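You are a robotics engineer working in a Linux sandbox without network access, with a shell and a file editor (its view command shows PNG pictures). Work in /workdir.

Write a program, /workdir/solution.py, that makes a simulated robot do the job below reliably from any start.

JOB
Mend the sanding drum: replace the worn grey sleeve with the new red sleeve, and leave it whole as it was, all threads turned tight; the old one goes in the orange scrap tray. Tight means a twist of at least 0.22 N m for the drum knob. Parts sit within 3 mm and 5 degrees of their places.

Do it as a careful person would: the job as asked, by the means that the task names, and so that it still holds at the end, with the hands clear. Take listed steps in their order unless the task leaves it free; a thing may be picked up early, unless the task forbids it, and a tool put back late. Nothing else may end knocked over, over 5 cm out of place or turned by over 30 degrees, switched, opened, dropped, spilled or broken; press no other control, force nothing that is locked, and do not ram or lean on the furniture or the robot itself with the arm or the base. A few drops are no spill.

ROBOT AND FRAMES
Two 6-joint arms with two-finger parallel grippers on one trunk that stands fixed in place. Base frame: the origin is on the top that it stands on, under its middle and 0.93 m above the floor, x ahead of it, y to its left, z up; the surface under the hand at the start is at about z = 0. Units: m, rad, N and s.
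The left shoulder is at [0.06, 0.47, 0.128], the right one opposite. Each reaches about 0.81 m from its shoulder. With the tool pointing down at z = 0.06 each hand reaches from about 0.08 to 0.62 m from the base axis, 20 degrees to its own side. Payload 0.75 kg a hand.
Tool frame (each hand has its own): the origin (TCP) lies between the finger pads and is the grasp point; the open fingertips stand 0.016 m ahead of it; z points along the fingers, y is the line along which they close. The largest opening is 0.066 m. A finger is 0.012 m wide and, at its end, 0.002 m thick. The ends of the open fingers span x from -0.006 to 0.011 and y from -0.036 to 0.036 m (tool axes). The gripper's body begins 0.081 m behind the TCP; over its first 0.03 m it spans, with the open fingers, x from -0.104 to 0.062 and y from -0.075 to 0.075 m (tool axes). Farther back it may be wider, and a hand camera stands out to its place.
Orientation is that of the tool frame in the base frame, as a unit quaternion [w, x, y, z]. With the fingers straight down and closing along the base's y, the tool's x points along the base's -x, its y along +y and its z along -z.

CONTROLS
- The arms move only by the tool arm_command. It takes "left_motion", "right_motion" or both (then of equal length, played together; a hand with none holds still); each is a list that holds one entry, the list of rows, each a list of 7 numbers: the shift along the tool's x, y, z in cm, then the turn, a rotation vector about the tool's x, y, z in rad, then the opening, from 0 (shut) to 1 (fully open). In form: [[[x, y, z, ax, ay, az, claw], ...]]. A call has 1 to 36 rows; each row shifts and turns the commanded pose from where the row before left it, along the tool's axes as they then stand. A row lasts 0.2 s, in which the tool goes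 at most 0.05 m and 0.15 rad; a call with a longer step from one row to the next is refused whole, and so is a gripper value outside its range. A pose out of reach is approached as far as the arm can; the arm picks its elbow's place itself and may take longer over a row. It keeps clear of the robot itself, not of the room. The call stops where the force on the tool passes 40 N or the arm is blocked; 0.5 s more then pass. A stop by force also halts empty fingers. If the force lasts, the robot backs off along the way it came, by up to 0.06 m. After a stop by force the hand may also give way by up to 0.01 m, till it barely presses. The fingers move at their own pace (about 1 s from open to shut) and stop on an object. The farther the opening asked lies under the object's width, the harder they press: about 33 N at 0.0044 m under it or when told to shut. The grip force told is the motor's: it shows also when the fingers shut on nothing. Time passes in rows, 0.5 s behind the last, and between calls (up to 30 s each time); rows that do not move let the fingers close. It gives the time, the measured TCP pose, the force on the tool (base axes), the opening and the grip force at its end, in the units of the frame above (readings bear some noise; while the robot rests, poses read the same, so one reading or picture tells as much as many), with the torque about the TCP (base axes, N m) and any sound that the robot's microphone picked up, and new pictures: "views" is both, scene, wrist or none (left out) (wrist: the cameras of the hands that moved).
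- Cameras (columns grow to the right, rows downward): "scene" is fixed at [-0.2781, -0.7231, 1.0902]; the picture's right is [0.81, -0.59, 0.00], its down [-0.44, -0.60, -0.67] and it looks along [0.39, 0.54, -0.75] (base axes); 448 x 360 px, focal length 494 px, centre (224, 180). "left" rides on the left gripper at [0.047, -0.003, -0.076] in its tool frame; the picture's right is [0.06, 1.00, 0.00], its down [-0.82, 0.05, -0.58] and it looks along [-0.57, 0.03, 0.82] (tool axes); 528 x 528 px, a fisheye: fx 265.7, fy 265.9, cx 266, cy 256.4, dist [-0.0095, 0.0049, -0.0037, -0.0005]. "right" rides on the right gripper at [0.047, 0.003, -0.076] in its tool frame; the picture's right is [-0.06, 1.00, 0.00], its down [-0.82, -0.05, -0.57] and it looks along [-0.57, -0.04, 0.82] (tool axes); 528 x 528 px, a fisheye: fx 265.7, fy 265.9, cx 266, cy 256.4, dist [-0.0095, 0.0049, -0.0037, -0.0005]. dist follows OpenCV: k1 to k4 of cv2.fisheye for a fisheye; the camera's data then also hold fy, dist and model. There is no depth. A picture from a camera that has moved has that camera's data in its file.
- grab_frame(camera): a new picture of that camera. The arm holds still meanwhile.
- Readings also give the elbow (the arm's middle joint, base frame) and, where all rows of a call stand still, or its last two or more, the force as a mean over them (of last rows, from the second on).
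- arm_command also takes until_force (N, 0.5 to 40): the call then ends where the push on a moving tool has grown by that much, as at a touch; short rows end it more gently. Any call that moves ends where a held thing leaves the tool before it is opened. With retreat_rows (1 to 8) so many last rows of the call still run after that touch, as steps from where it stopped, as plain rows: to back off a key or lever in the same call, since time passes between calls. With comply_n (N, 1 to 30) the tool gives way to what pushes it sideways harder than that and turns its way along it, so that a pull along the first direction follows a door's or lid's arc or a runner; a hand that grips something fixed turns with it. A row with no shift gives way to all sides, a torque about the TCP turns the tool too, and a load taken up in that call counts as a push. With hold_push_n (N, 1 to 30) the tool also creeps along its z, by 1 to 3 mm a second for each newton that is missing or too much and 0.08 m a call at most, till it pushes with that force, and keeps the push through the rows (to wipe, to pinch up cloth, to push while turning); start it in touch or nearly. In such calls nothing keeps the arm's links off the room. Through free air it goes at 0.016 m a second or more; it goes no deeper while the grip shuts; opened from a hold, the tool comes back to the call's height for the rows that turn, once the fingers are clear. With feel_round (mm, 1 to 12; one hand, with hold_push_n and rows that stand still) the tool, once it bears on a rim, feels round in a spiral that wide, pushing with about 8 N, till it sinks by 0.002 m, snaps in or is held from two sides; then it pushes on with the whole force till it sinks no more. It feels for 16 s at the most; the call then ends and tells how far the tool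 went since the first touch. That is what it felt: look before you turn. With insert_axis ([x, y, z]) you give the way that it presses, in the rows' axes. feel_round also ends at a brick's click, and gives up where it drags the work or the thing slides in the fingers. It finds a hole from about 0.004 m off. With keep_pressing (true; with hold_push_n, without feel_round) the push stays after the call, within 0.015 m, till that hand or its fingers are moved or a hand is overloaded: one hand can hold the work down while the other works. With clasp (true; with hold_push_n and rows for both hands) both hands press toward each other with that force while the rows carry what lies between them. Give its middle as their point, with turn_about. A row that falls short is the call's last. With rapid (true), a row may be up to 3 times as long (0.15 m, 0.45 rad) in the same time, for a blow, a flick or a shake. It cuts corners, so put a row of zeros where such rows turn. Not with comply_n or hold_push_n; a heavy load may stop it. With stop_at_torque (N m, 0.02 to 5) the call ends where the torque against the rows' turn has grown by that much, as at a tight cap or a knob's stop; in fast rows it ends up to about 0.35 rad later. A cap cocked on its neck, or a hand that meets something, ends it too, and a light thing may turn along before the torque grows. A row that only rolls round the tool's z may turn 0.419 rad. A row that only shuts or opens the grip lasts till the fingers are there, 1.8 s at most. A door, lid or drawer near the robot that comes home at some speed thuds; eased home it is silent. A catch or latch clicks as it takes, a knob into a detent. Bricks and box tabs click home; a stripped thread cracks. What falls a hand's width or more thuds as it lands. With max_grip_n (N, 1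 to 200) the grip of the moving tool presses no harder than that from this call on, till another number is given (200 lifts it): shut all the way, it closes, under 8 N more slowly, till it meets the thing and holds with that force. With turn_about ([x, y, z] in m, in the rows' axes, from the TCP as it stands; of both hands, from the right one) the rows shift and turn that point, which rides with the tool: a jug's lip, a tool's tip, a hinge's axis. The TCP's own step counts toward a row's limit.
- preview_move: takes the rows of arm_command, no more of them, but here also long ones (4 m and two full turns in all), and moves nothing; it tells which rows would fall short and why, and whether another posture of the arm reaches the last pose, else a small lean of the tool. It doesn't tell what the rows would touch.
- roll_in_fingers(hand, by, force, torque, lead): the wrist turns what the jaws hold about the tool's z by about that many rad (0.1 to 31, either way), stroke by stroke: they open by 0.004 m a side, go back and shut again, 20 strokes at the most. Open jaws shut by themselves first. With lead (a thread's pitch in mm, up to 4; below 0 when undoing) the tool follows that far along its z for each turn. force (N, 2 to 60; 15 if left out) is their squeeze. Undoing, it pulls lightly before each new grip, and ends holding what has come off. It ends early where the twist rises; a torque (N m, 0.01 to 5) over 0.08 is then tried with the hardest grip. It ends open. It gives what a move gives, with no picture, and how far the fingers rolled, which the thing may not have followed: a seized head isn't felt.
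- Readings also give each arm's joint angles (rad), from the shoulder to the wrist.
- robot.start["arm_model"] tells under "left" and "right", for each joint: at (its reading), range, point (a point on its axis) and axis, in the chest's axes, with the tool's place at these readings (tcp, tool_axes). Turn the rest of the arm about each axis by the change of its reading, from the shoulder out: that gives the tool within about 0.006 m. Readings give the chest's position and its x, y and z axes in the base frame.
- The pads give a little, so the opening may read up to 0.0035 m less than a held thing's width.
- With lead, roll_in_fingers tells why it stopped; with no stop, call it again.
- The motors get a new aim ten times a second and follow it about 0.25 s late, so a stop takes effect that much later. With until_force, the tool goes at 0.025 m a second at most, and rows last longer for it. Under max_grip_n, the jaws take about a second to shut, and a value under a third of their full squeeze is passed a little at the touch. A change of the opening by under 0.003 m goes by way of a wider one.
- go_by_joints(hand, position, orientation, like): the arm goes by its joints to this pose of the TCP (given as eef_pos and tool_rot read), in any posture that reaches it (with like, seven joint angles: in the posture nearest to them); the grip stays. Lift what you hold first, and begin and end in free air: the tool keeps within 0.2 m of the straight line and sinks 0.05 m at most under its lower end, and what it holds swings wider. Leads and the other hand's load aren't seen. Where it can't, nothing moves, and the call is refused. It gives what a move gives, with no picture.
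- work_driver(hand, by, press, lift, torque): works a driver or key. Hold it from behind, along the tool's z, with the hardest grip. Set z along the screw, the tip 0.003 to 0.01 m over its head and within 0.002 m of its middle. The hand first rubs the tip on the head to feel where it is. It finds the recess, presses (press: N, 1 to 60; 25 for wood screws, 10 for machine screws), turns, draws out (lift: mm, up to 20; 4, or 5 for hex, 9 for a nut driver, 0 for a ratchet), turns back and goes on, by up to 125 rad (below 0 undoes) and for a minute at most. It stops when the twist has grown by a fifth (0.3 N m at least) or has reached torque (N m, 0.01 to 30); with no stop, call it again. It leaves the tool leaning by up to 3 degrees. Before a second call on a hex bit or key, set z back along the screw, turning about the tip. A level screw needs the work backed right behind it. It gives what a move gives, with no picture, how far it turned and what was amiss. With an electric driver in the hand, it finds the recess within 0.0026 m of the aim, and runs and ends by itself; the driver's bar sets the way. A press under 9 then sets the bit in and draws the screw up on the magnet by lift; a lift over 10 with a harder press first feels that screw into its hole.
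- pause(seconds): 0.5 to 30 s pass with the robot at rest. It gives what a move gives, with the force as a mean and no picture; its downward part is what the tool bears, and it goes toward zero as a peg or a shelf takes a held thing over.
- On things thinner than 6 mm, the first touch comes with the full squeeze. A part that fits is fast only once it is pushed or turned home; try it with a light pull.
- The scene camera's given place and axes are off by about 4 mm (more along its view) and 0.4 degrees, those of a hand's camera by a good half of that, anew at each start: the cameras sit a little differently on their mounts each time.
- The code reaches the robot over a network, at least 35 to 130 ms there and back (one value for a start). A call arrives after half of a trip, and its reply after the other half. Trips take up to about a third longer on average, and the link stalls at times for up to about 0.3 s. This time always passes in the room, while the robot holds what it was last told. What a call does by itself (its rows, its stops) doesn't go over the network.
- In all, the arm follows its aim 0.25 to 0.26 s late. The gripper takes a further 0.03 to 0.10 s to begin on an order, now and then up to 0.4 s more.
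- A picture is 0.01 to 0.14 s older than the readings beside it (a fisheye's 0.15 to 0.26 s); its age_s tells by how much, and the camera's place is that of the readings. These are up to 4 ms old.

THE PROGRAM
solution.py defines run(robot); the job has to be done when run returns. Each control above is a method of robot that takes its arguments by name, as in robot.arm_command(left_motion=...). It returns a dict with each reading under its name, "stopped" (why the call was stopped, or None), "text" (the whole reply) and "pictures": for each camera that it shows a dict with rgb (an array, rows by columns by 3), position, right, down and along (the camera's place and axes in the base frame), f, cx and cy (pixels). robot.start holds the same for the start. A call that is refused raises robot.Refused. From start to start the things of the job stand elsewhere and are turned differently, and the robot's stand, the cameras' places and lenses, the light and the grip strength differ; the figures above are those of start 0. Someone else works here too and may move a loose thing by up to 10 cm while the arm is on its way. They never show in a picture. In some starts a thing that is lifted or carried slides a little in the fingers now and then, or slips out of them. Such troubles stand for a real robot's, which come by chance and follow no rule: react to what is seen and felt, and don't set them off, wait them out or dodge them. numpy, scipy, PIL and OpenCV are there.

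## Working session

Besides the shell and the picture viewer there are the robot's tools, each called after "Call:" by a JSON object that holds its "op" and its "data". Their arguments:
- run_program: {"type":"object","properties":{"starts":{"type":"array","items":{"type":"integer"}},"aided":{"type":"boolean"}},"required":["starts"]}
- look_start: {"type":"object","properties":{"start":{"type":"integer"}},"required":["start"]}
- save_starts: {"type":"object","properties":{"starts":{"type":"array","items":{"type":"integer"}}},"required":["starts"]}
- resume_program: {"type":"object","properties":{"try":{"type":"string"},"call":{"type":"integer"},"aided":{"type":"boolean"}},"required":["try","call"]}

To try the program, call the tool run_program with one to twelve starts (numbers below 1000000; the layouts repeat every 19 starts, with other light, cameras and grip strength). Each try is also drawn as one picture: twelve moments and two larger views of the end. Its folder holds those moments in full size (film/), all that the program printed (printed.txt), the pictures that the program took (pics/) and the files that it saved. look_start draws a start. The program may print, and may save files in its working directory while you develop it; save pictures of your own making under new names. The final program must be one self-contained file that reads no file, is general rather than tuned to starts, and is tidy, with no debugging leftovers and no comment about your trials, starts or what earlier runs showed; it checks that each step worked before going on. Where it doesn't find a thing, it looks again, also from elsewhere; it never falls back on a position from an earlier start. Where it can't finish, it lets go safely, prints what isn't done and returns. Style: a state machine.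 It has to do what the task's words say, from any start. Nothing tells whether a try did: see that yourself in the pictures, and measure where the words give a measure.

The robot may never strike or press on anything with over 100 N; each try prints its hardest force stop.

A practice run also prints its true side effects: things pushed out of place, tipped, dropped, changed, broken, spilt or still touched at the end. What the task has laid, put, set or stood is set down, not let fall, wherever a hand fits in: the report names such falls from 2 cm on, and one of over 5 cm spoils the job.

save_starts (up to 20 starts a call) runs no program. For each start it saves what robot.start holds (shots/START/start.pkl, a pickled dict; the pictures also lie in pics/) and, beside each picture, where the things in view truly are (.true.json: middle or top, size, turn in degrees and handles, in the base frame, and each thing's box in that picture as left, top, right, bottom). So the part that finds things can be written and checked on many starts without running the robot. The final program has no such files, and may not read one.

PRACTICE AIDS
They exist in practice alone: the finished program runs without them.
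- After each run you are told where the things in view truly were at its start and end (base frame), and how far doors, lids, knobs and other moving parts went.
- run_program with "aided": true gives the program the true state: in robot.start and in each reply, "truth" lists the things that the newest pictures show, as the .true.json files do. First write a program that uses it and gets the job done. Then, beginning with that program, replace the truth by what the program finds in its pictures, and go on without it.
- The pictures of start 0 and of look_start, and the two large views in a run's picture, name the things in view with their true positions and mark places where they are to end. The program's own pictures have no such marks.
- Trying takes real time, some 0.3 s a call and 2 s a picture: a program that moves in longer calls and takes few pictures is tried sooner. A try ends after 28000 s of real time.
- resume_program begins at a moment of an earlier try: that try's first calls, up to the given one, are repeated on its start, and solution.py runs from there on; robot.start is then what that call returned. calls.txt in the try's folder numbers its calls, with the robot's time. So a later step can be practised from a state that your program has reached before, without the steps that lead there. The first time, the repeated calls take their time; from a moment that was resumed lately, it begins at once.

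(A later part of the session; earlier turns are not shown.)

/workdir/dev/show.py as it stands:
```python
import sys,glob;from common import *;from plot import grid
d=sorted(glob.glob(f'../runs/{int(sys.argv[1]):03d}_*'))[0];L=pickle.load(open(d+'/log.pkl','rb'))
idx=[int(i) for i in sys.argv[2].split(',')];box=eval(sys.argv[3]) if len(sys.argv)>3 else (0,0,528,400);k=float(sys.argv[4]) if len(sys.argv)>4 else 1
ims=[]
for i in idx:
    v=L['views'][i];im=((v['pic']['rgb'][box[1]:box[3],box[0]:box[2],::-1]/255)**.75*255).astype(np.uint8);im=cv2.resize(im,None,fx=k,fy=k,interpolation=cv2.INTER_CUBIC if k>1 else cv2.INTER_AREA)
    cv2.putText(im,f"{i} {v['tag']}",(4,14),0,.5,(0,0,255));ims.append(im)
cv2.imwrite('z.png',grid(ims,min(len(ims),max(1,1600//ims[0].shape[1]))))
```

```bash
cd /workdir; cut -c1-210 runs/015_start7/log.txt | sed -n 1,215p
```

```text
== find_board None t=0 real=0
      jaws 0.066 0.0661 p [273.6, 98.9, 286.0]
      jaws 0.066 0.066 p [330.1, -453.0, 286.2]
== survey None t=20 real=37
  [0] t29 r n 257 p [294.3, -101.7, 292.6] ax [0.7 0.5] yaw 0 off [0.2, 1.4, 3.3] [ 2.  -1.2 -3.2] o 0.066 F [6.4, 10.9, 7.3] elb 0.913
      SEARCH stand 0.86 {'blue': 0.71} x1.00 [273.2, 11.0, 7.4] tilt 0 err [0.2, 0.9, -4.1] T[0.273, 0.013, 0.079] -82.0 tilt 0
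      on knob 0.91 {'black': 0.68, 'brass': 0.63} x1.00 [273.1, 12.6, 132.4] tilt 0 err [-0.2, 2.5, -2.1] T[0.273, 0.013, 0.146] -82.0 tilt 0 rise 0.1
      stack ['grey', 'yellow', 'washer', 'knob']
      SEARCH red 0.80 {'red': 0.69, 'tan': 0.44} x1.00 [208.9, 157.0, 8.1] tilt 0 err [1.1, 3.8, -2.9] T[0.212, 0.158, 0.03] -149.0 tilt 0
      SEARCH tray 0.93 {'orange': 0.6, 'not orange': 0.86} x1.00 [268.1, -174.2, 15.2] tilt 0 err [-2.0, 1.9, 4.2] T[0.264, -0.173, 0.025] -88.0 tilt 0
== plan None t=29 real=53
      leg knob left c1.9 lean 0.0 [0. 0.] [0.2936 0.2067 0.011 ]
== unscrew knob t=38 real=61
      jaws 0.056 0.056 p [328.1, 453.1, 295.0]
  [1] t44 l n 230 p [275.7, 8.6, 205.1] ax [-0.3  1.3] yaw 0 off [2.3, 2.3, 1.2] [3.1 1.  1.2] o 0.056 F [-5.5, 11.2, -5.7] elb 0.801
      sight stand 0.88 {'blue': 0.89, 'grey': 0.37, 'yellow': 0.13, 'steel': 0.87} x1.00 [273.1, 10.0, 11.8] tilt 0 err [-0.6, 0.1, 0.3] T[0.273, 0.013, 0.079] -82.0 tilt 0
      sight red 0.72 {'red': 0.68, 'tan': 0.51} x1.00 [208.5, 155.5, 9.9] tilt 0 err [0.7, 2.4, -1.1] T[0.212, 0.158, 0.03] -149.0 tilt 0
      sight tray 0.97 {'orange': 0.73, 'not orange': 0.65} x1.00 [268.3, -175.1, 12.6] tilt 0 err [-1.8, 0.9, 1.6] T[0.264, -0.173, 0.025] -88.0 tilt 0
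      roll 3.53 j6 -2.423 T 0.02 o 0.056 p [274.6, 7.0, 203.0]
  [2] t49 l n 154 p [274.3, 6.7, 180.6] ax [-0.8  1.1] yaw 157 off [5.3, 2.8, 1.0] [2.9 1.2 0.7] o 0.056 F [5.6, -11.4, 4.2] elb 0.939
      sight stand 0.83 {'blue': 0.67, 'grey': 0.55, 'yellow': 0.36, 'steel': 0.34} x1.00 [272.7, 9.1, 11.1] tilt 0 err [-0.7, -1.0, -0.4] T[0.273, 0.013, 0.079] -82.0 tilt 0
      on knob 0.97 {'black': 0.7, 'brass': 0.74} x1.00 [271.9, 8.9, 134.1] tilt 1 err [-1.2, -1.2, -0.4] T[0.273, 0.013, 0.146] -82.0 tilt 0 rise -0.9
      jaws 0.0375 0.037 p [273.0, 9.0, 164.3]
      roll -5.34 j6 2.948 T 0.03 o 0.0374 p [272.9, 8.4, 164.4]
== unscrew knob t=63 real=102
      jaws 0.056 0.0555 p [273.1, 8.6, 164.2]
      roll 5.38 j6 -2.431 T 0.05 o 0.0555 p [273.0, 10.2, 162.4]
  [3] t68 l n 110 p [272.3, 9.2, 162.3] ax [-0.1  0.3] yaw 157 off [5.9, 1.8, 0.9] [2.9 1.4 0.7] o 0.0555 F [-0.3, -1.4, 1.2] elb 1.061
      sight stand 0.78 {'blue': 0.7, 'grey': 0.63, 'yellow': 0.41, 'steel': 0.27} x1.00 [272.6, 8.2, 11.1] tilt 0 err [-1.0, -2.1, -0.4] T[0.273, 0.013, 0.079] -81.0 tilt 0
      on knob 0.90 {'black': 0.63, 'brass': 0.73} x1.00 [271.5, 7.9, 135.3] tilt 1 err [-1.7, -2.3, -0.2] T[0.273, 0.013, 0.147] -145.0 tilt 0 rise 0.2
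      jaws 0.0375 0.0374 p [272.5, 7.0, 164.3]
      roll -5.4 j6 2.939 T 0.06 o 0.0385 p [272.1, 7.3, 165.9]
== unscrew knob t=80 real=132
      jaws 0.056 0.0555 p [271.7, 7.5, 166.2]
      roll 5.37 j6 -2.426 T 0.02 o 0.0555 p [271.3, 7.5, 167.9]
  [4] t85 l n 120 p [272.1, 8.2, 167.7] ax [ 0.  -0.5] yaw 157 off [5.5, 2.8, 0.7] [3.  1.4 0.7] o 0.0555 F [3.1, -7.8, 1.6] elb 1.054
      sight stand 0.82 {'blue': 0.68, 'grey': 0.59, 'yellow': 0.4, 'steel': 0.33} x1.00 [272.8, 8.6, 11.2] tilt 0 err [-0.6, -1.6, -0.3] T[0.273, 0.013, 0.079] -81.0 tilt 0
      on knob 0.96 {'black': 0.69, 'brass': 0.77} x1.00 [272.2, 8.5, 136.3] tilt 1 err [-1.0, -1.7, -0.2] T[0.273, 0.013, 0.148] 148.0 tilt 0 rise 1.1
      jaws 0.0375 0.0379 p [273.0, 6.7, 165.1]
      roll -5.5 j6 2.948 T 0.09 o 0.0386 p [273.8, 7.3, 165.0]
== unscrew knob t=94 real=161
      jaws 0.056 0.0556 p [273.8, 7.0, 164.8]
      roll 5.38 j6 -2.426 T 0.03 o 0.0556 p [272.3, 5.9, 164.3]
  [5] t99 l n 108 p [272.1, 6.1, 164.3] ax [-0.2 -0.4] yaw 157 off [5.3, 2.6, 0.7] [2.9 1.2 0.5] o 0.0556 F [-0.1, -1.9, 3.2] elb 1.049
      sight stand 0.76 {'blue': 0.68, 'grey': 0.59, 'yellow': 0.42, 'steel': 0.36} x1.00 [273.2, 8.8, 9.5] tilt 0 err [-0.7, -1.4, -2.0] T[0.273, 0.013, 0.079] -81.0 tilt 0
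      on knob 0.96 {'black': 0.65, 'brass': 0.75} x1.00 [272.1, 8.4, 137.3] tilt 1 err [-1.1, -1.8, -0.2] T[0.273, 0.013, 0.149] 61.0 tilt 0 rise 3.9
      jaws 0.0375 0.0376 p [272.6, 8.0, 165.7]
      roll -4.94 j6 2.936 T 0.05 o 0.0398 p [273.0, 8.6, 166.3]
== unscrew knob t=110 real=186
      jaws 0.056 0.0561 p [273.2, 7.7, 166.3]
      roll 5.37 j6 -2.414 T 0.03 o 0.0561 p [273.2, 8.2, 168.9]
  [6] t115 l n 130 p [272.9, 8.5, 168.9] ax [ 0.4 -0.3] yaw 158 off [4.8, 2.5, 0.7] [2.9 1.3 0.7] o 0.0561 F [3.8, -6.2, 2.6] elb 1.045
      sight stand 0.81 {'blue': 0.68, 'grey': 0.54, 'yellow': 0.38, 'steel': 0.38} x1.00 [272.7, 8.9, 11.3] tilt 0 err [-0.8, -1.2, -0.2] T[0.273, 0.013, 0.079] -81.0 tilt 0
      on knob 0.95 {'black': 0.68, 'brass': 0.75} x1.00 [271.9, 8.9, 138.0] tilt 1 err [-1.3, -1.3, -0.5] T[0.273, 0.013, 0.15] -54.0 tilt 0 rise 2.7
      jaws 0.0375 0.0378 p [273.8, 9.8, 165.8]
      roll -4.85 j6 2.941 T 0.05 o 0.0382 p [272.5, 7.7, 167.8]
== unscrew knob t=128 real=217
      jaws 0.056 0.0562 p [273.2, 8.1, 167.6]
      roll 5.37 j6 -2.417 T 0.03 o 0.0562 p [273.7, 9.1, 169.0]
  [7] t133 l n 126 p [273.9, 9.1, 169.0] ax [ 0.3 -0.1] yaw 158 off [4.9, 2.7, 0.7] [2.9 1.2 0.8] o 0.0562 F [-0.1, -1.5, -0.7] elb 1.04
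      sight stand 0.82 {'blue': 0.69, 'grey': 0.56, 'yellow': 0.41, 'steel': 0.36} x1.00 [272.6, 9.1, 11.2] tilt 0 err [-0.8, -1.0, -0.3] T[0.273, 0.013, 0.079] -81.0 tilt 0
      on knob 0.93 {'black': 0.65, 'brass': 0.74} x1.00 [271.8, 9.0, 138.9] tilt 1 err [-1.4, -1.1, -0.6] T[0.273, 0.013, 0.151] -150.0 tilt 0 rise 3.7
      jaws 0.0375 0.0373 p [272.9, 9.4, 168.5]
      roll -5.47 j6 2.941 T 0.05 o 0.0378 p [272.8, 9.2, 166.5]
== unscrew knob t=141 real=240
      jaws 0.056 0.0557 p [273.1, 9.5, 166.4]
      roll 5.38 j6 -2.423 T 0.04 o 0.0557 p [271.9, 10.4, 166.0]
  [8] t146 l n 108 p [272.0, 10.1, 165.9] ax [-0.7  0.5] yaw 158 off [5.2, 2.7, 0.6] [2.8 1.2 0.6] o 0.0557 F [-4.2, 10.2, -4.0] elb 1.042
      sight stand 0.83 {'blue': 0.68, 'grey': 0.59, 'yellow': 0.41, 'steel': 0.4} x1.00 [272.8, 9.1, 11.1] tilt 0 err [-0.6, -1.1, -0.4] T[0.273, 0.013, 0.079] -81.0 tilt 0
      on knob 0.91 {'black': 0.65, 'brass': 0.72} x1.00 [272.1, 8.8, 140.0] tilt 1 err [-1.1, -1.3, -0.5] T[0.273, 0.013, 0.152] 154.0 tilt 0 rise 5.0
      jaws 0.0375 0.0376 p [273.3, 9.4, 170.0]
      roll -5.41 j6 2.948 T 0.0 o 0.037 p [273.8, 8.6, 173.7]
== unscrew knob t=158 real=268
      jaws 0.056 0.0559 p [274.0, 8.7, 174.1]
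      roll 5.38 j6 -2.421 T 0.03 o 0.0559 p [273.4, 9.1, 174.2]
  [9] t163 l n 139 p [273.2, 9.0, 174.4] ax [ 0.3 -0.2] yaw 158 off [5.2, 2.5, 0.8] [2.9 1.2 0.7] o 0.0559 F [5.1, -9.3, 2.5] elb 1.026
      sight stand 0.83 {'blue': 0.67, 'grey': 0.62, 'yellow': 0.36, 'steel': 0.42} x1.00 [272.8, 9.1, 10.6] tilt 0 err [-0.7, -1.1, -0.9] T[0.273, 0.013, 0.079] -81.0 tilt 0
      on knob 0.95 {'black': 0.68, 'brass': 0.76} x1.00 [271.9, 8.9, 140.8] tilt 1 err [-1.3, -1.3, -0.7] T[0.273, 0.013, 0.153] 48.0 tilt 0 rise 6.2
      jaws 0 0.0345 p [271.7, 8.7, 169.5]
      roll -5.16 j6 2.939 T 0.06 o 0.0345 p [273.0, 9.0, 170.3]
  [10] t177 l n 172 p [273.0, 9.2, 179.2] ax [-0.2  0. ] yaw 105 off [5.2, 3.2, 1.0] [2.8 1.4 0.9] o 0.0345 F [-4.4, 9.7, -4.1] elb 1.002
      held knob 0.98 {'black': 0.79, 'brass': 0.79} x0.82 [272.9, 8.9, 151.0] tilt 1 err [-0.3, -0.3, -0.5] T[0.273, 0.012, 0.163] -17.0 tilt 0 in tool [0.3, 0.0, 28.1]
      sight stand 0.78 {'blue': 0.7, 'grey': 0.45, 'yellow': 0.34, 'steel': 0.42} x0.72 [273.6, 9.9, 10.8] tilt 0 err [0.2, -0.4, -0.7] T[0.273, 0.013, 0.079] -81.0 tilt 0
      offset [-0.5, -0.6, 140.2]
== lift knob t=177 real=307
  [11] t179 l n 176 p [273.1, 9.4, 183.0] ax [-0.4  0.1] yaw 105 off [5.6, 3.5, 1.2] [2.8 1.4 0.9] o 0.0345 F [-5.1, 10.3, -3.9] elb 0.988
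      held knob 0.95 {'black': 0.78, 'brass': 0.78} x0.83 [272.9, 9.2, 154.7] tilt 1 err [0.7, 0.1, 0.2] T[0.272, 0.012, 0.166] -17.0 tilt 0 in tool [0.2, 0.1, 28.2]
== deliver knob t=179 real=313
  [12] t185 l n 148 p [286.2, 207.4, 215.6] ax [-0.  -1.3] yaw 0 off [-0.9, -1.3, 1.4] [3.2 1.  0.3] o 0.0345 F [4.7, -5.6, 1.3] elb 1.689
      held knob 0.97 {'black': 0.92, 'brass': 0.84} x0.83 [285.9, 206.9, 187.4] tilt 1 err [0.7, -0.5, -0.1] T[0.291, 0.21, 0.199] -122.0 tilt 1 in tool [0.3, 0.1, 28.2]
      sight stand 0.77 {'blue': 0.81, 'grey': 0.68, 'yellow': 0.61, 'steel': 0.63} x1.00 [272.8, 9.6, 11.6] tilt 0 err [-0.9, -0.8, 0.1] T[0.273, 0.013, 0.079] -81.0 tilt 0
      sight red 0.76 {'red': 0.43, 'tan': 0.58} x1.00 [208.5, 153.3, 10.4] tilt 0 err [0.7, 0.2, -0.6] T[0.212, 0.158, 0.03] -149.0 tilt 0
== set_down knob t=185 real=324
  [13] t191 l n 49 p [292.0, 205.0, 53.5] ax [-0.8 -1. ] yaw -1 off [-0.0, -2.6, 1.5] [ 2.4  1.2 -0.8] o 0.0345 F [0.7, -1.0, 2.9] elb 2.03
      held knob 0.96 {'black': 0.92, 'brass': 0.84} x0.82 [291.2, 204.5, 25.5] tilt 1 err [2.2, -2.0, -0.0] T[0.295, 0.209, 0.037] -123.0 tilt 1 in tool [0.4, 0.0, 28.1]
      jaws 0.056 0.0554 p [293.1, 206.6, 36.7]
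  [14] t198 l n 84 p [291.2, 208.2, 94.9] ax [0.1 0.1] yaw 0 off [-0.3, -2.0, 1.8] [ 2.7  1.2 -0.5] o 0.0554 F [0.3, 0.1, -4.5] elb 1.97
      sight knob 1.00 {'black': 0.9, 'brass': 0.75} x1.00 [292.8, 205.6, 10.3] tilt 0 err [1.6, -1.2, -1.2] T[0.297, 0.209, 0.023] -122.0 tilt 0
== plan knob t=198 real=346
      leg washer left c1.9 lean 0.0 [0. 0.] [0.3947 0.1934 0.011 ]
== fetch washer t=198 real=347
      jaws 0.042 0.0414 p [292.0, 208.3, 96.0]
  [15] t205 l n 218 p [280.5, 8.4, 212.1] ax [0.5 0.3] yaw 2 off [1.9, 3.3, 1.8] [3.  0.8 1.2] o 0.0414 F [-6.1, 11.8, -5.5] elb 0.782
      sight stand 0.79 {'blue': 0.85, 'grey': 0.33, 'yellow': 0.07, 'steel': 0.9} x1.00 [273.3, 10.9, 12.0] tilt 0 err [-0.2, 1.0, 0.5] T[0.273, 0.013, 0.079] -81.0 tilt 0
      sight red 0.65 {'red': 0.69, 'tan': 0.5} x1.00 [208.5, 156.2, 9.5] tilt 0 err [0.7, 3.1, -1.5] T[0.212, 0.158, 0.03] -149.0 tilt 0
      sight tray 0.98 {'orange': 0.71, 'not orange': 0.62} x1.00 [268.4, -175.0, 12.2] tilt 0 err [-1.7, 1.1, 1.2] T[0.264, -0.173, 0.025] -88.0 tilt 0
      sight knob 0.89 {'black': 0.66, 'brass': 0.48} x1.00 [292.4, 209.1, 9.9] tilt 0 err [1.2, 2.3, -1.6] T[0.297, 0.209, 0.023] -122.0 tilt 0
  [16] t209 l n 140 p [276.1, 8.7, 151.9] ax [0.1 1.1] yaw 0 off [2.6, 2.7, 0.7] [3.1 1.  0.6] o 0.0414 F [5.6, -12.1, 2.4] elb 1.033
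      sight stand 0.84 {'blue': 0.87, 'grey': 0.38, 'yellow': 0.33, 'steel': 0.77} x0.95 [273.1, 10.1, 11.8] tilt 0 err [-0.5, 0.1, 0.3] T[0.273, 0.013, 0.079] -81.0 tilt 0
      jaws 0 0.0245 p [274.5, 9.9, 146.8]
== lift washer t=215 real=373
  [17] t218 l n 169 p [275.9, 9.6, 182.2] ax [-0.2 -0.2] yaw 1 off [2.3, 3.2, 1.0] [3.1 0.9 0.9] o 0.0245 F [-6.1, 10.2, -3.2] elb 0.958
      held washer 0.91 {'steel': 0.72} x0.74 [274.3, 9.3, 159.1] tilt 1 err [-0.1, 1.3, 1.1] T[0.274, 0.011, 0.164] -80.0 tilt 0 in tool [1.6, -0.2, 23.1]
== deliver washer t=218 real=381
  [18] t225 l n 139 p [394.1, 194.7, 210.9] ax [-1.2  1. ] yaw 0 off [-0.3, 0.6, -0.8] [3.4 1.5 0.8] o 0.0245 F [7.7, -6.9, 2.2] elb 1.29
      held washer 0.91 {'steel': 0.59} x0.75 [393.6, 195.0, 184.8] tilt 1 err [5.0, -1.8, -4.2] T[0.394, 0.196, 0.195] -81.0 tilt 1 in tool [-0.1, -0.2, 26.0]
      sight knob 0.87 {'black': 0.32, 'brass': 0.06} x1.00 [293.3, 207.0, 9.8] tilt 0 err [2.2, 0.2, -1.7] T[0.297, 0.209, 0.023] -122.0 tilt 0
== set_down washer t=225 real=394
  [19] t230 l n 37 p [393.9, 192.1, 50.5] ax [-2.3  0.7] yaw -1 off [-0.3, -0.1, -1.2] [ 3.1  1.9 -0. ] o 0.0245 F [1.0, -0.3, 2.3] elb 1.649
      held washer 0.96 {'steel': 0.55} x0.75 [391.4, 192.4, 27.4] tilt 2 err [3.0, -2.5, -1.6] T[0.394, 0.194, 0.035] -82.0 tilt 1 in tool [1.6, -0.0, 23.2]
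      jaws 0.042 0.0414 p [398.0, 193.5, 32.3]
  [20] t237 l n 57 p [397.0, 194.5, 90.9] ax [-0.1  0.3] yaw 0 off [-0.3, -0.1, -1.2] [3.2 1.9 0. ] o 0.0414 F [-0.9, -0.4, -3.8] elb 1.613
      sight washer 0.76 {'steel': 0.79} x1.00 [394.7, 193.3, 8.9] tilt 0 err [3.1, -1.5, -2.1] T[0.397, 0.194, 0.017] -81.0 tilt 0
== plan washer t=237 real=418
      leg yellow left c2.0 lean 0.0 [0. 0.] [0.2098 0.2613 0.011 ]
== fetch yellow t=237 real=418
      jaws 0.066 0.0656 p [397.6, 194.4, 92.1]
  [21] t244 l n 233 p [279.2, 7.8, 215.0] ax [ 0.6 -0.7] yaw 1 off [2.4, 3.0, 1.4] [3.1 0.9 1.2] o 0.0656 F [-5.0, 12.0, -5.0] elb 0.799
      sight stand 0.77 {'blue': 0.82, 'black': 0.46, 'grey': 0.27, 'tan': 0.39, 'yellow': 0.12} x1.00 [273.4, 10.4, 11.7] tilt 0 err [-0.2, 0.5, 0.2] T[0.273, 0.013, 0.079] -81.0 tilt 0
      sight red 0.69 {'red': 0.67, 'tan': 0.52} x1.00 [208.9, 155.8, 9.6] tilt 0 err [1.1, 2.7, -1.4] T[0.212, 0.158, 0.03] -149.0 tilt 0
      sight tray 0.99 {'orange': 0.7, 'not orange': 0.65} x1.00 [268.3, -175.4, 11.7] tilt 0 err [-1.8, 0.6, 0.7] T[0.264, -0.173, 0.025] -88.0 tilt 0
      sight knob 0.82 {'black': 0.66, 'brass': 0.5} x1.00 [292.4, 208.0, 10.5] tilt 0 err [1.2, 1.3, -1.0] T[0.297, 0.209, 0.023] -122.0 tilt 0
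  [22] t248 l n 132 p [276.2, 10.9, 144.5] ax [0.  0.4] yaw 0 off [2.9, 2.6, 0.8] [3.1 0.9 0.4] o 0.0656 F [4.9, -10.5, 1.9] elb 1.089
      sight stand 0.83 {'blue': 0.87, 'black': 0.68, 'grey': 0.36, 'tan': 0.38, 'yellow': 0.35} x1.00 [273.1, 10.1, 11.4] tilt 0 err [-0.2, 0.1, -0.1] T[0.273, 0.013, 0.079] -81.0 tilt 0
      jaws 0 0.0496 p [277.1, 10.5, 123.3]
== lift yellow t=255 real=445
  [23] t259 l n 166 p [277.4, 11.1, 173.0] ax [ 0.4 -0.1] yaw 1 off [1.9, 2.9, 1.0] [3.1 0.9 0.8] o 0.0496 F [-1.3, 2.2, -4.3] elb 0.997
      held yellow 0.95 {'yellow': 0.39, 'tan': 0.7} x0.82 [273.9, 10.9, 135.7] tilt 0 err [-0.5, 1.8, 0.7] T[0.274, 0.012, 0.154] -80.0 tilt 0 in tool [3.8, -0.1, 37.3]
== deliver yellow t=259 real=454
  [24] t266 l n 180 p [207.5, 262.0, 216.8] ax [ 0.4 -1.1] yaw 0 off [-1.0, -1.2, 1.1] [3.1 0.8 0.4] o 0.0496 F [3.7, -4.7, 1.8] elb 1.981
      held yellow 0.92 {'yellow': 0.33, 'tan': 0.66} x0.82 [204.1, 261.2, 179.3] tilt 1 err [0.5, 1.6, 1.3] T[0.211, 0.265, 0.197] -82.0 tilt 1 in tool [3.6, -0.1, 37.5]
      sight red 0.77 {'red': 0.54, 'tan': 0.58} x1.00 [209.0, 153.6, 10.7] tilt 0 err [1.2, 0.5, -0.3] T[0.212, 0.158, 0.03] -149.0 tilt 0
      sight washer 0.71 {'steel': 0.47} x0.75 [393.3, 193.0, 11.3] tilt 0 err [1.7, -1.9, 0.3] T[0.397, 0.194, 0.017] -81.0 tilt 0
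== set_down yellow t=266 real=469
  [25] t271 l n 103 p [212.4, 260.4, 57.7] ax [-1.9  0.3] yaw -2 off [-0.2, -2.7, 0.8] [ 2.4  1.1 -1.3] o 0.0496 F [-0.2, -0.1, 3.8] elb 2.339
      held yellow 0.95 {'yellow': 0.36, 'tan': 0.75} x0.82 [207.5, 260.6, 20.4] tilt 2 err [1.7, 0.4, 0.3] T[0.214, 0.265, 0.039] -83.0 tilt 2 in tool [3.7, -0.1, 37.5]
      jaws 0.066 0.0656 p [212.5, 260.9, 47.3]
  [26] t279 l n 150 p [211.5, 263.2, 104.8] ax [0.3 0.8] yaw 0 off [-0.6, -1.8, 1.0] [ 2.8  0.8 -0.8] o 0.0656 F [0.6, -0.4, -5.2] elb 2.264
      sight yellow 0.85 {'yellow': 0.22, 'tan': 0.76} x1.00 [209.2, 260.8, 10.6] tilt 0 err [1.7, 0.7, -0.4] T[0.215, 0.265, 0.03] -81.0 tilt 0
== plan yellow t=279 real=491
      leg grey right c0.4 lean 0.0 [0. 0.] tray
== fetch grey t=283 real=495
      jaws 0.066 0.066 p [325.0, -453.6, 293.1]
  [27] t289 r n 182 p [275.2, 11.6, 194.2] ax [-0.2 -1.5] yaw 0 off [-1.5, 3.4, 2.1] [ 1.9 -1.2 -3.2] o 0.066 F [-0.2, -2.0, 0.5] elb 0.496
      sight stand 0.77 {'blue': 0.89, 'black': 0.55, 'grey': 0.45, 'tan': 0.29} x1.00 [273.3, 10.4, 11.7] tilt 0 err [-0.4, 0.6, 0.2] T[0.273, 0.013, 0.079] -81.0 tilt 0
      sight red 0.85 {'red': 0.68, 'tan': 0.51} x1.00 [208.7, 155.6, 9.8] tilt 0 err [0.9, 2.5, -1.2] T[0.212, 0.158, 0.03] -149.0 tilt 0
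      sight tray 0.97 {'orange': 0.62, 'not orange': 0.68} x1.00 [268.4, -175.8, 11.6] tilt 0 err [-1.7, 0.3, 0.6] T[0.264, -0.173, 0.025] -88.0 tilt 0
      sight knob 0.94 {'black': 0.75, 'brass': 0.49} x1.00 [292.5, 208.2, 10.4] tilt 0 err [1.3, 1.4, -1.1] T[0.297, 0.209, 0.023] -122.0 tilt 0
  [28] t292 r n 100 p [275.4, 10.9, 114.3] ax [-0.   0.7] yaw -1 off [-1.7, 3.1, 2.3] [ 2.1 -1.2 -4.1] o 0.066 F [6.2, 13.9, 2.4] elb 0.963
      sight stand 0.72 {'blue': 0.9, 'black': 0.65, 'grey': 0.49, 'tan': 0.39} x0.99 [272.8, 10.8, 10.9] tilt 0 err [-0.4, 0.8, -0.6] T[0.273, 0.013, 0.079] -81.0 tilt 0
      jaws 0 0.0496 p [274.8, 10.8, 86.1]
== lift grey t=303 real=524
  [29] t308 r n 150 p [273.9, 7.0, 169.7] ax [-0.6 -0.7] yaw 0 off [-1.7, 2.8, 2.7] [ 2.1 -1.2 -3.7] o 0.0496 F [-6.0, -13.3, -5.8] elb 0.749
      held grey 0.92 {'grey': 0.39, 'tan': 0.71} x0.81 [271.9, 6.4, 131.2] tilt 1 err [-0.3, 0.6, 1.2] T[0.272, 0.009, 0.149] -80.0 tilt 1 in tool [1.6, -0.2, 38.5]
== deliver grey t=308 real=538
  [30] t314 r n 122 p [273.8, -174.7, 220.4] ax [0.7 1.8] yaw 0 off [0.4, 0.2, 2.7] [ 2.5 -1.2 -4. ] o 0.0496 F [4.2, 7.3, 2.9] elb 1.597
      held grey 0.94 {'grey': 0.48, 'tan': 0.71} x0.83 [272.4, -173.4, 178.3] tilt 2 err [-1.5, 1.0, 1.3] T[0.268, -0.172, 0.196] -81.0 tilt 2 in tool [2.0, -0.1, 42.2]
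      sight stand 0.76 {'blue': 0.8, 'black': 0.57} x1.00 [273.2, 10.6, 11.1] tilt 0 err [-0.3, 0.3, -0.4] T[0.273, 0.013, 0.079] -81.0 tilt 0
      sight tray 0.97 {'orange': 0.44, 'not orange': 0.74} x0.96 [268.5, -175.1, 12.4] tilt 0 err [-1.6, 1.0, 1.4] T[0.264, -0.173, 0.025] -88.0 tilt 0
== set_down grey t=314 real=552
  [31] t319 r n 83 p [270.4, -175.6, 68.4] ax [1.6 0.1] yaw -1 off [-0.3, -1.5, 2.1] [ 2.1 -1.3 -5. ] o 0.0496 F [1.2, 1.6, 3.5] elb 1.948
      held grey 0.95 {'grey': 0.42, 'tan': 0.46} x0.83 [269.6, -175.7, 26.2] tilt 0 err [-0.6, 0.4, 0.2] T[0.264, -0.173, 0.045] -82.0 tilt 0 in tool [2.0, -0.2, 42.1]
      jaws 0.066 0.0657 p [268.4, -175.0, 56.1]
  [32] t327 r n 150 p [266.2, -176.6, 113.7] ax [0.9 0.3] yaw 0 off [-0.1, -0.9, 2.3] [ 2.2 -1.3 -4.8] o 0.0657 F [0.1, 0.3, -5.7] elb 1.878
      sight grey 0.92 {'grey': 0.29, 'tan': 0.43} x1.00 [267.8, -174.7, 15.0] tilt 0 err [-1.2, 0.5, 0.0] T[0.263, -0.172, 0.034] -80.0 tilt 0
== plan grey t=327 real=575
      leg red left c0.0 lean 0.0 [0. 0.] stand
== fetch red t=332 real=580
      jaws 0.066 0.0656 p [332.2, 449.0, 288.3]
  [33] t336 l n 226 p [213.7, 156.4, 211.8] ax [0.8 0.8] yaw 1 off [1.0, 0.7, 1.7] [3.1 0.8 0.3] o 0.0656 F [-1.0, 5.1, -2.0] elb 1.679
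      SEARCH red None
## Trouble in fetch: the red is not where it was
== recover red t=336 real=589
      jaws 0.066 0.0656 p [213.3, 155.6, 212.1]
      jaws 0.066 0.0656 p [213.0, 156.6, 214.7]
== survey red t=342 real=593
  [34] t344 l n 231 p [293.0, 196.2, 291.9] ax [-0.2  0.4] yaw 1 off [-0.2, -1.4, 2.5] [3.3 1.  1.1] o 0.0656 F [-5.4, 4.8, -6.1] elb 1.346
      SEARCH stand 0.71 {'blue': 0.83} x1.00 [273.6, 9.5, 12.0] tilt 0 err [0.6, -0.4, 0.5] T[0.273, 0.013, 0.079] -81.0 tilt 0
      stack []
      SEARCH grey 0.57 {'grey': 0.35, 'tan': 0.53} x1.00 [208.9, 153.8, 10.2] tilt 0 err [-60.1, 328.9, -4.8] T[0.263, -0.172, 0.034] -80.0 tilt 0
      SEARCH red 0.82 {'red': 0.29, 'tan': 0.35} x0.72 [266.9, -175.9, 16.5] tilt 0 err [59.1, -329.2, 5.5] T[0.212, 0.158, 0.03] -149.0 tilt 0
      SEARCH yellow None
      SEARCH washer 0.90 {'steel': 0.88} x1.00 [394.5, 194.0, 9.8] tilt 0 err [2.9, -0.9, -1.2] T[0.397, 0.194, 0.017] -81.0 tilt 0
      SEARCH knob 0.93 {'black': 0.56, 'brass': 0.45} x1.00 [292.6, 206.6, 11.0] tilt 0 err [1.4, -0.1, -0.5] T[0.297, 0.209, 0.023] -122.0 tilt 0
      SEARCH tray 0.90 {'orange': 0.68, 'not orange': 0.55} x0.67 [268.7, -176.4, 10.7] tilt 0 err [-1.4, -0.3, -0.3] T[0.264, -0.173, 0.025] -88.0 tilt 0
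  [35] t364 r n 217 p [294.1, -100.3, 285.7] ax [ 0.5 -1.3] yaw 1 off [0.9, 1.1, 3.1] [ 2.1 -1.2 -3.1] o 0.0657 F [-6.6, -10.5, -7.1] elb 0.909
      SEARCH red 0.69 {'red': 0.23, 'tan': 0.41} x1.00 [267.9, -175.3, 14.6] tilt 0 err [60.1, -328.5, 3.6] T[0.212, 0.158, 0.03] -149.0 tilt 0
      SEARCH yellow None
      SEARCH tray 0.93 {'orange': 0.55, 'not orange': 0.84} x1.00 [268.4, -173.9, 15.2] tilt 0 err [-1.7, 2.2, 4.2] T[0.264, -0.173, 0.025] -88.0 tilt 0
  [36] t371 r n 195 p [396.0, -122.4, 291.5] ax [0.6 1.4] yaw 1 off [2.8, -1.1, 2.5] [ 2.3 -1.2 -2.9] o 0.0657 F [-5.0, -3.2, -5.0] elb 0.468
      SEARCH yellow None
  [37] t379 l n 192 p [391.8, 215.7, 288.7] ax [-0.3  0.6] yaw 0 off [-1.3, -1.8, 3.8] [3.2 1.2 1.4] o 0.0656 F [-7.7, 5.1, -6.6] elb 1.07
      SEARCH yellow None
  [38] t382 l n 250 p [227.5, 142.0, 285.6] ax [0.4 0.5] yaw 0 off [2.0, -0.0, 2.0] [3.3 0.9 1.1] o 0.0656 F [3.7, -7.3, 3.9] elb 1.344
      SEARCH yellow 0.64 {'yellow': 0.3, 'tan': 0.61} x1.00 [209.9, 260.9, 9.8] tilt 0 err [2.4, 0.8, -1.2] T[0.215, 0.265, 0.03] -81.0 tilt 0
== plan red t=382 real=658
      leg grey right c3.8 lean 0.45 [60.  0.] tray
== fetch grey t=388 real=663
      jaws 0.066 0.0657 p [327.7, -452.6, 288.2]
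  [39] t394 r n 163 p [203.7, 147.1, 207.4] ax [12.8 26.1] yaw 61 off [-6.3, 5.8, 2.4] [ 4.4 -1.7 -2.4] o 0.0657 F [-2.8, -14.5, -4.7] elb 0.461
      SEARCH grey None
## Trouble in fetch: the grey is not where it was
== recover grey t=394 real=673
      jaws 0.066 0.0657 p [203.4, 147.4, 207.8]
      jaws 0.066 0.0657 p [203.2, 148.6, 203.5]
```

```bash
cd /workdir/dev && python show.py 15 15,33,34,35,26,32 "(0,0,528,350)" 1
```

```text
(no output)
```

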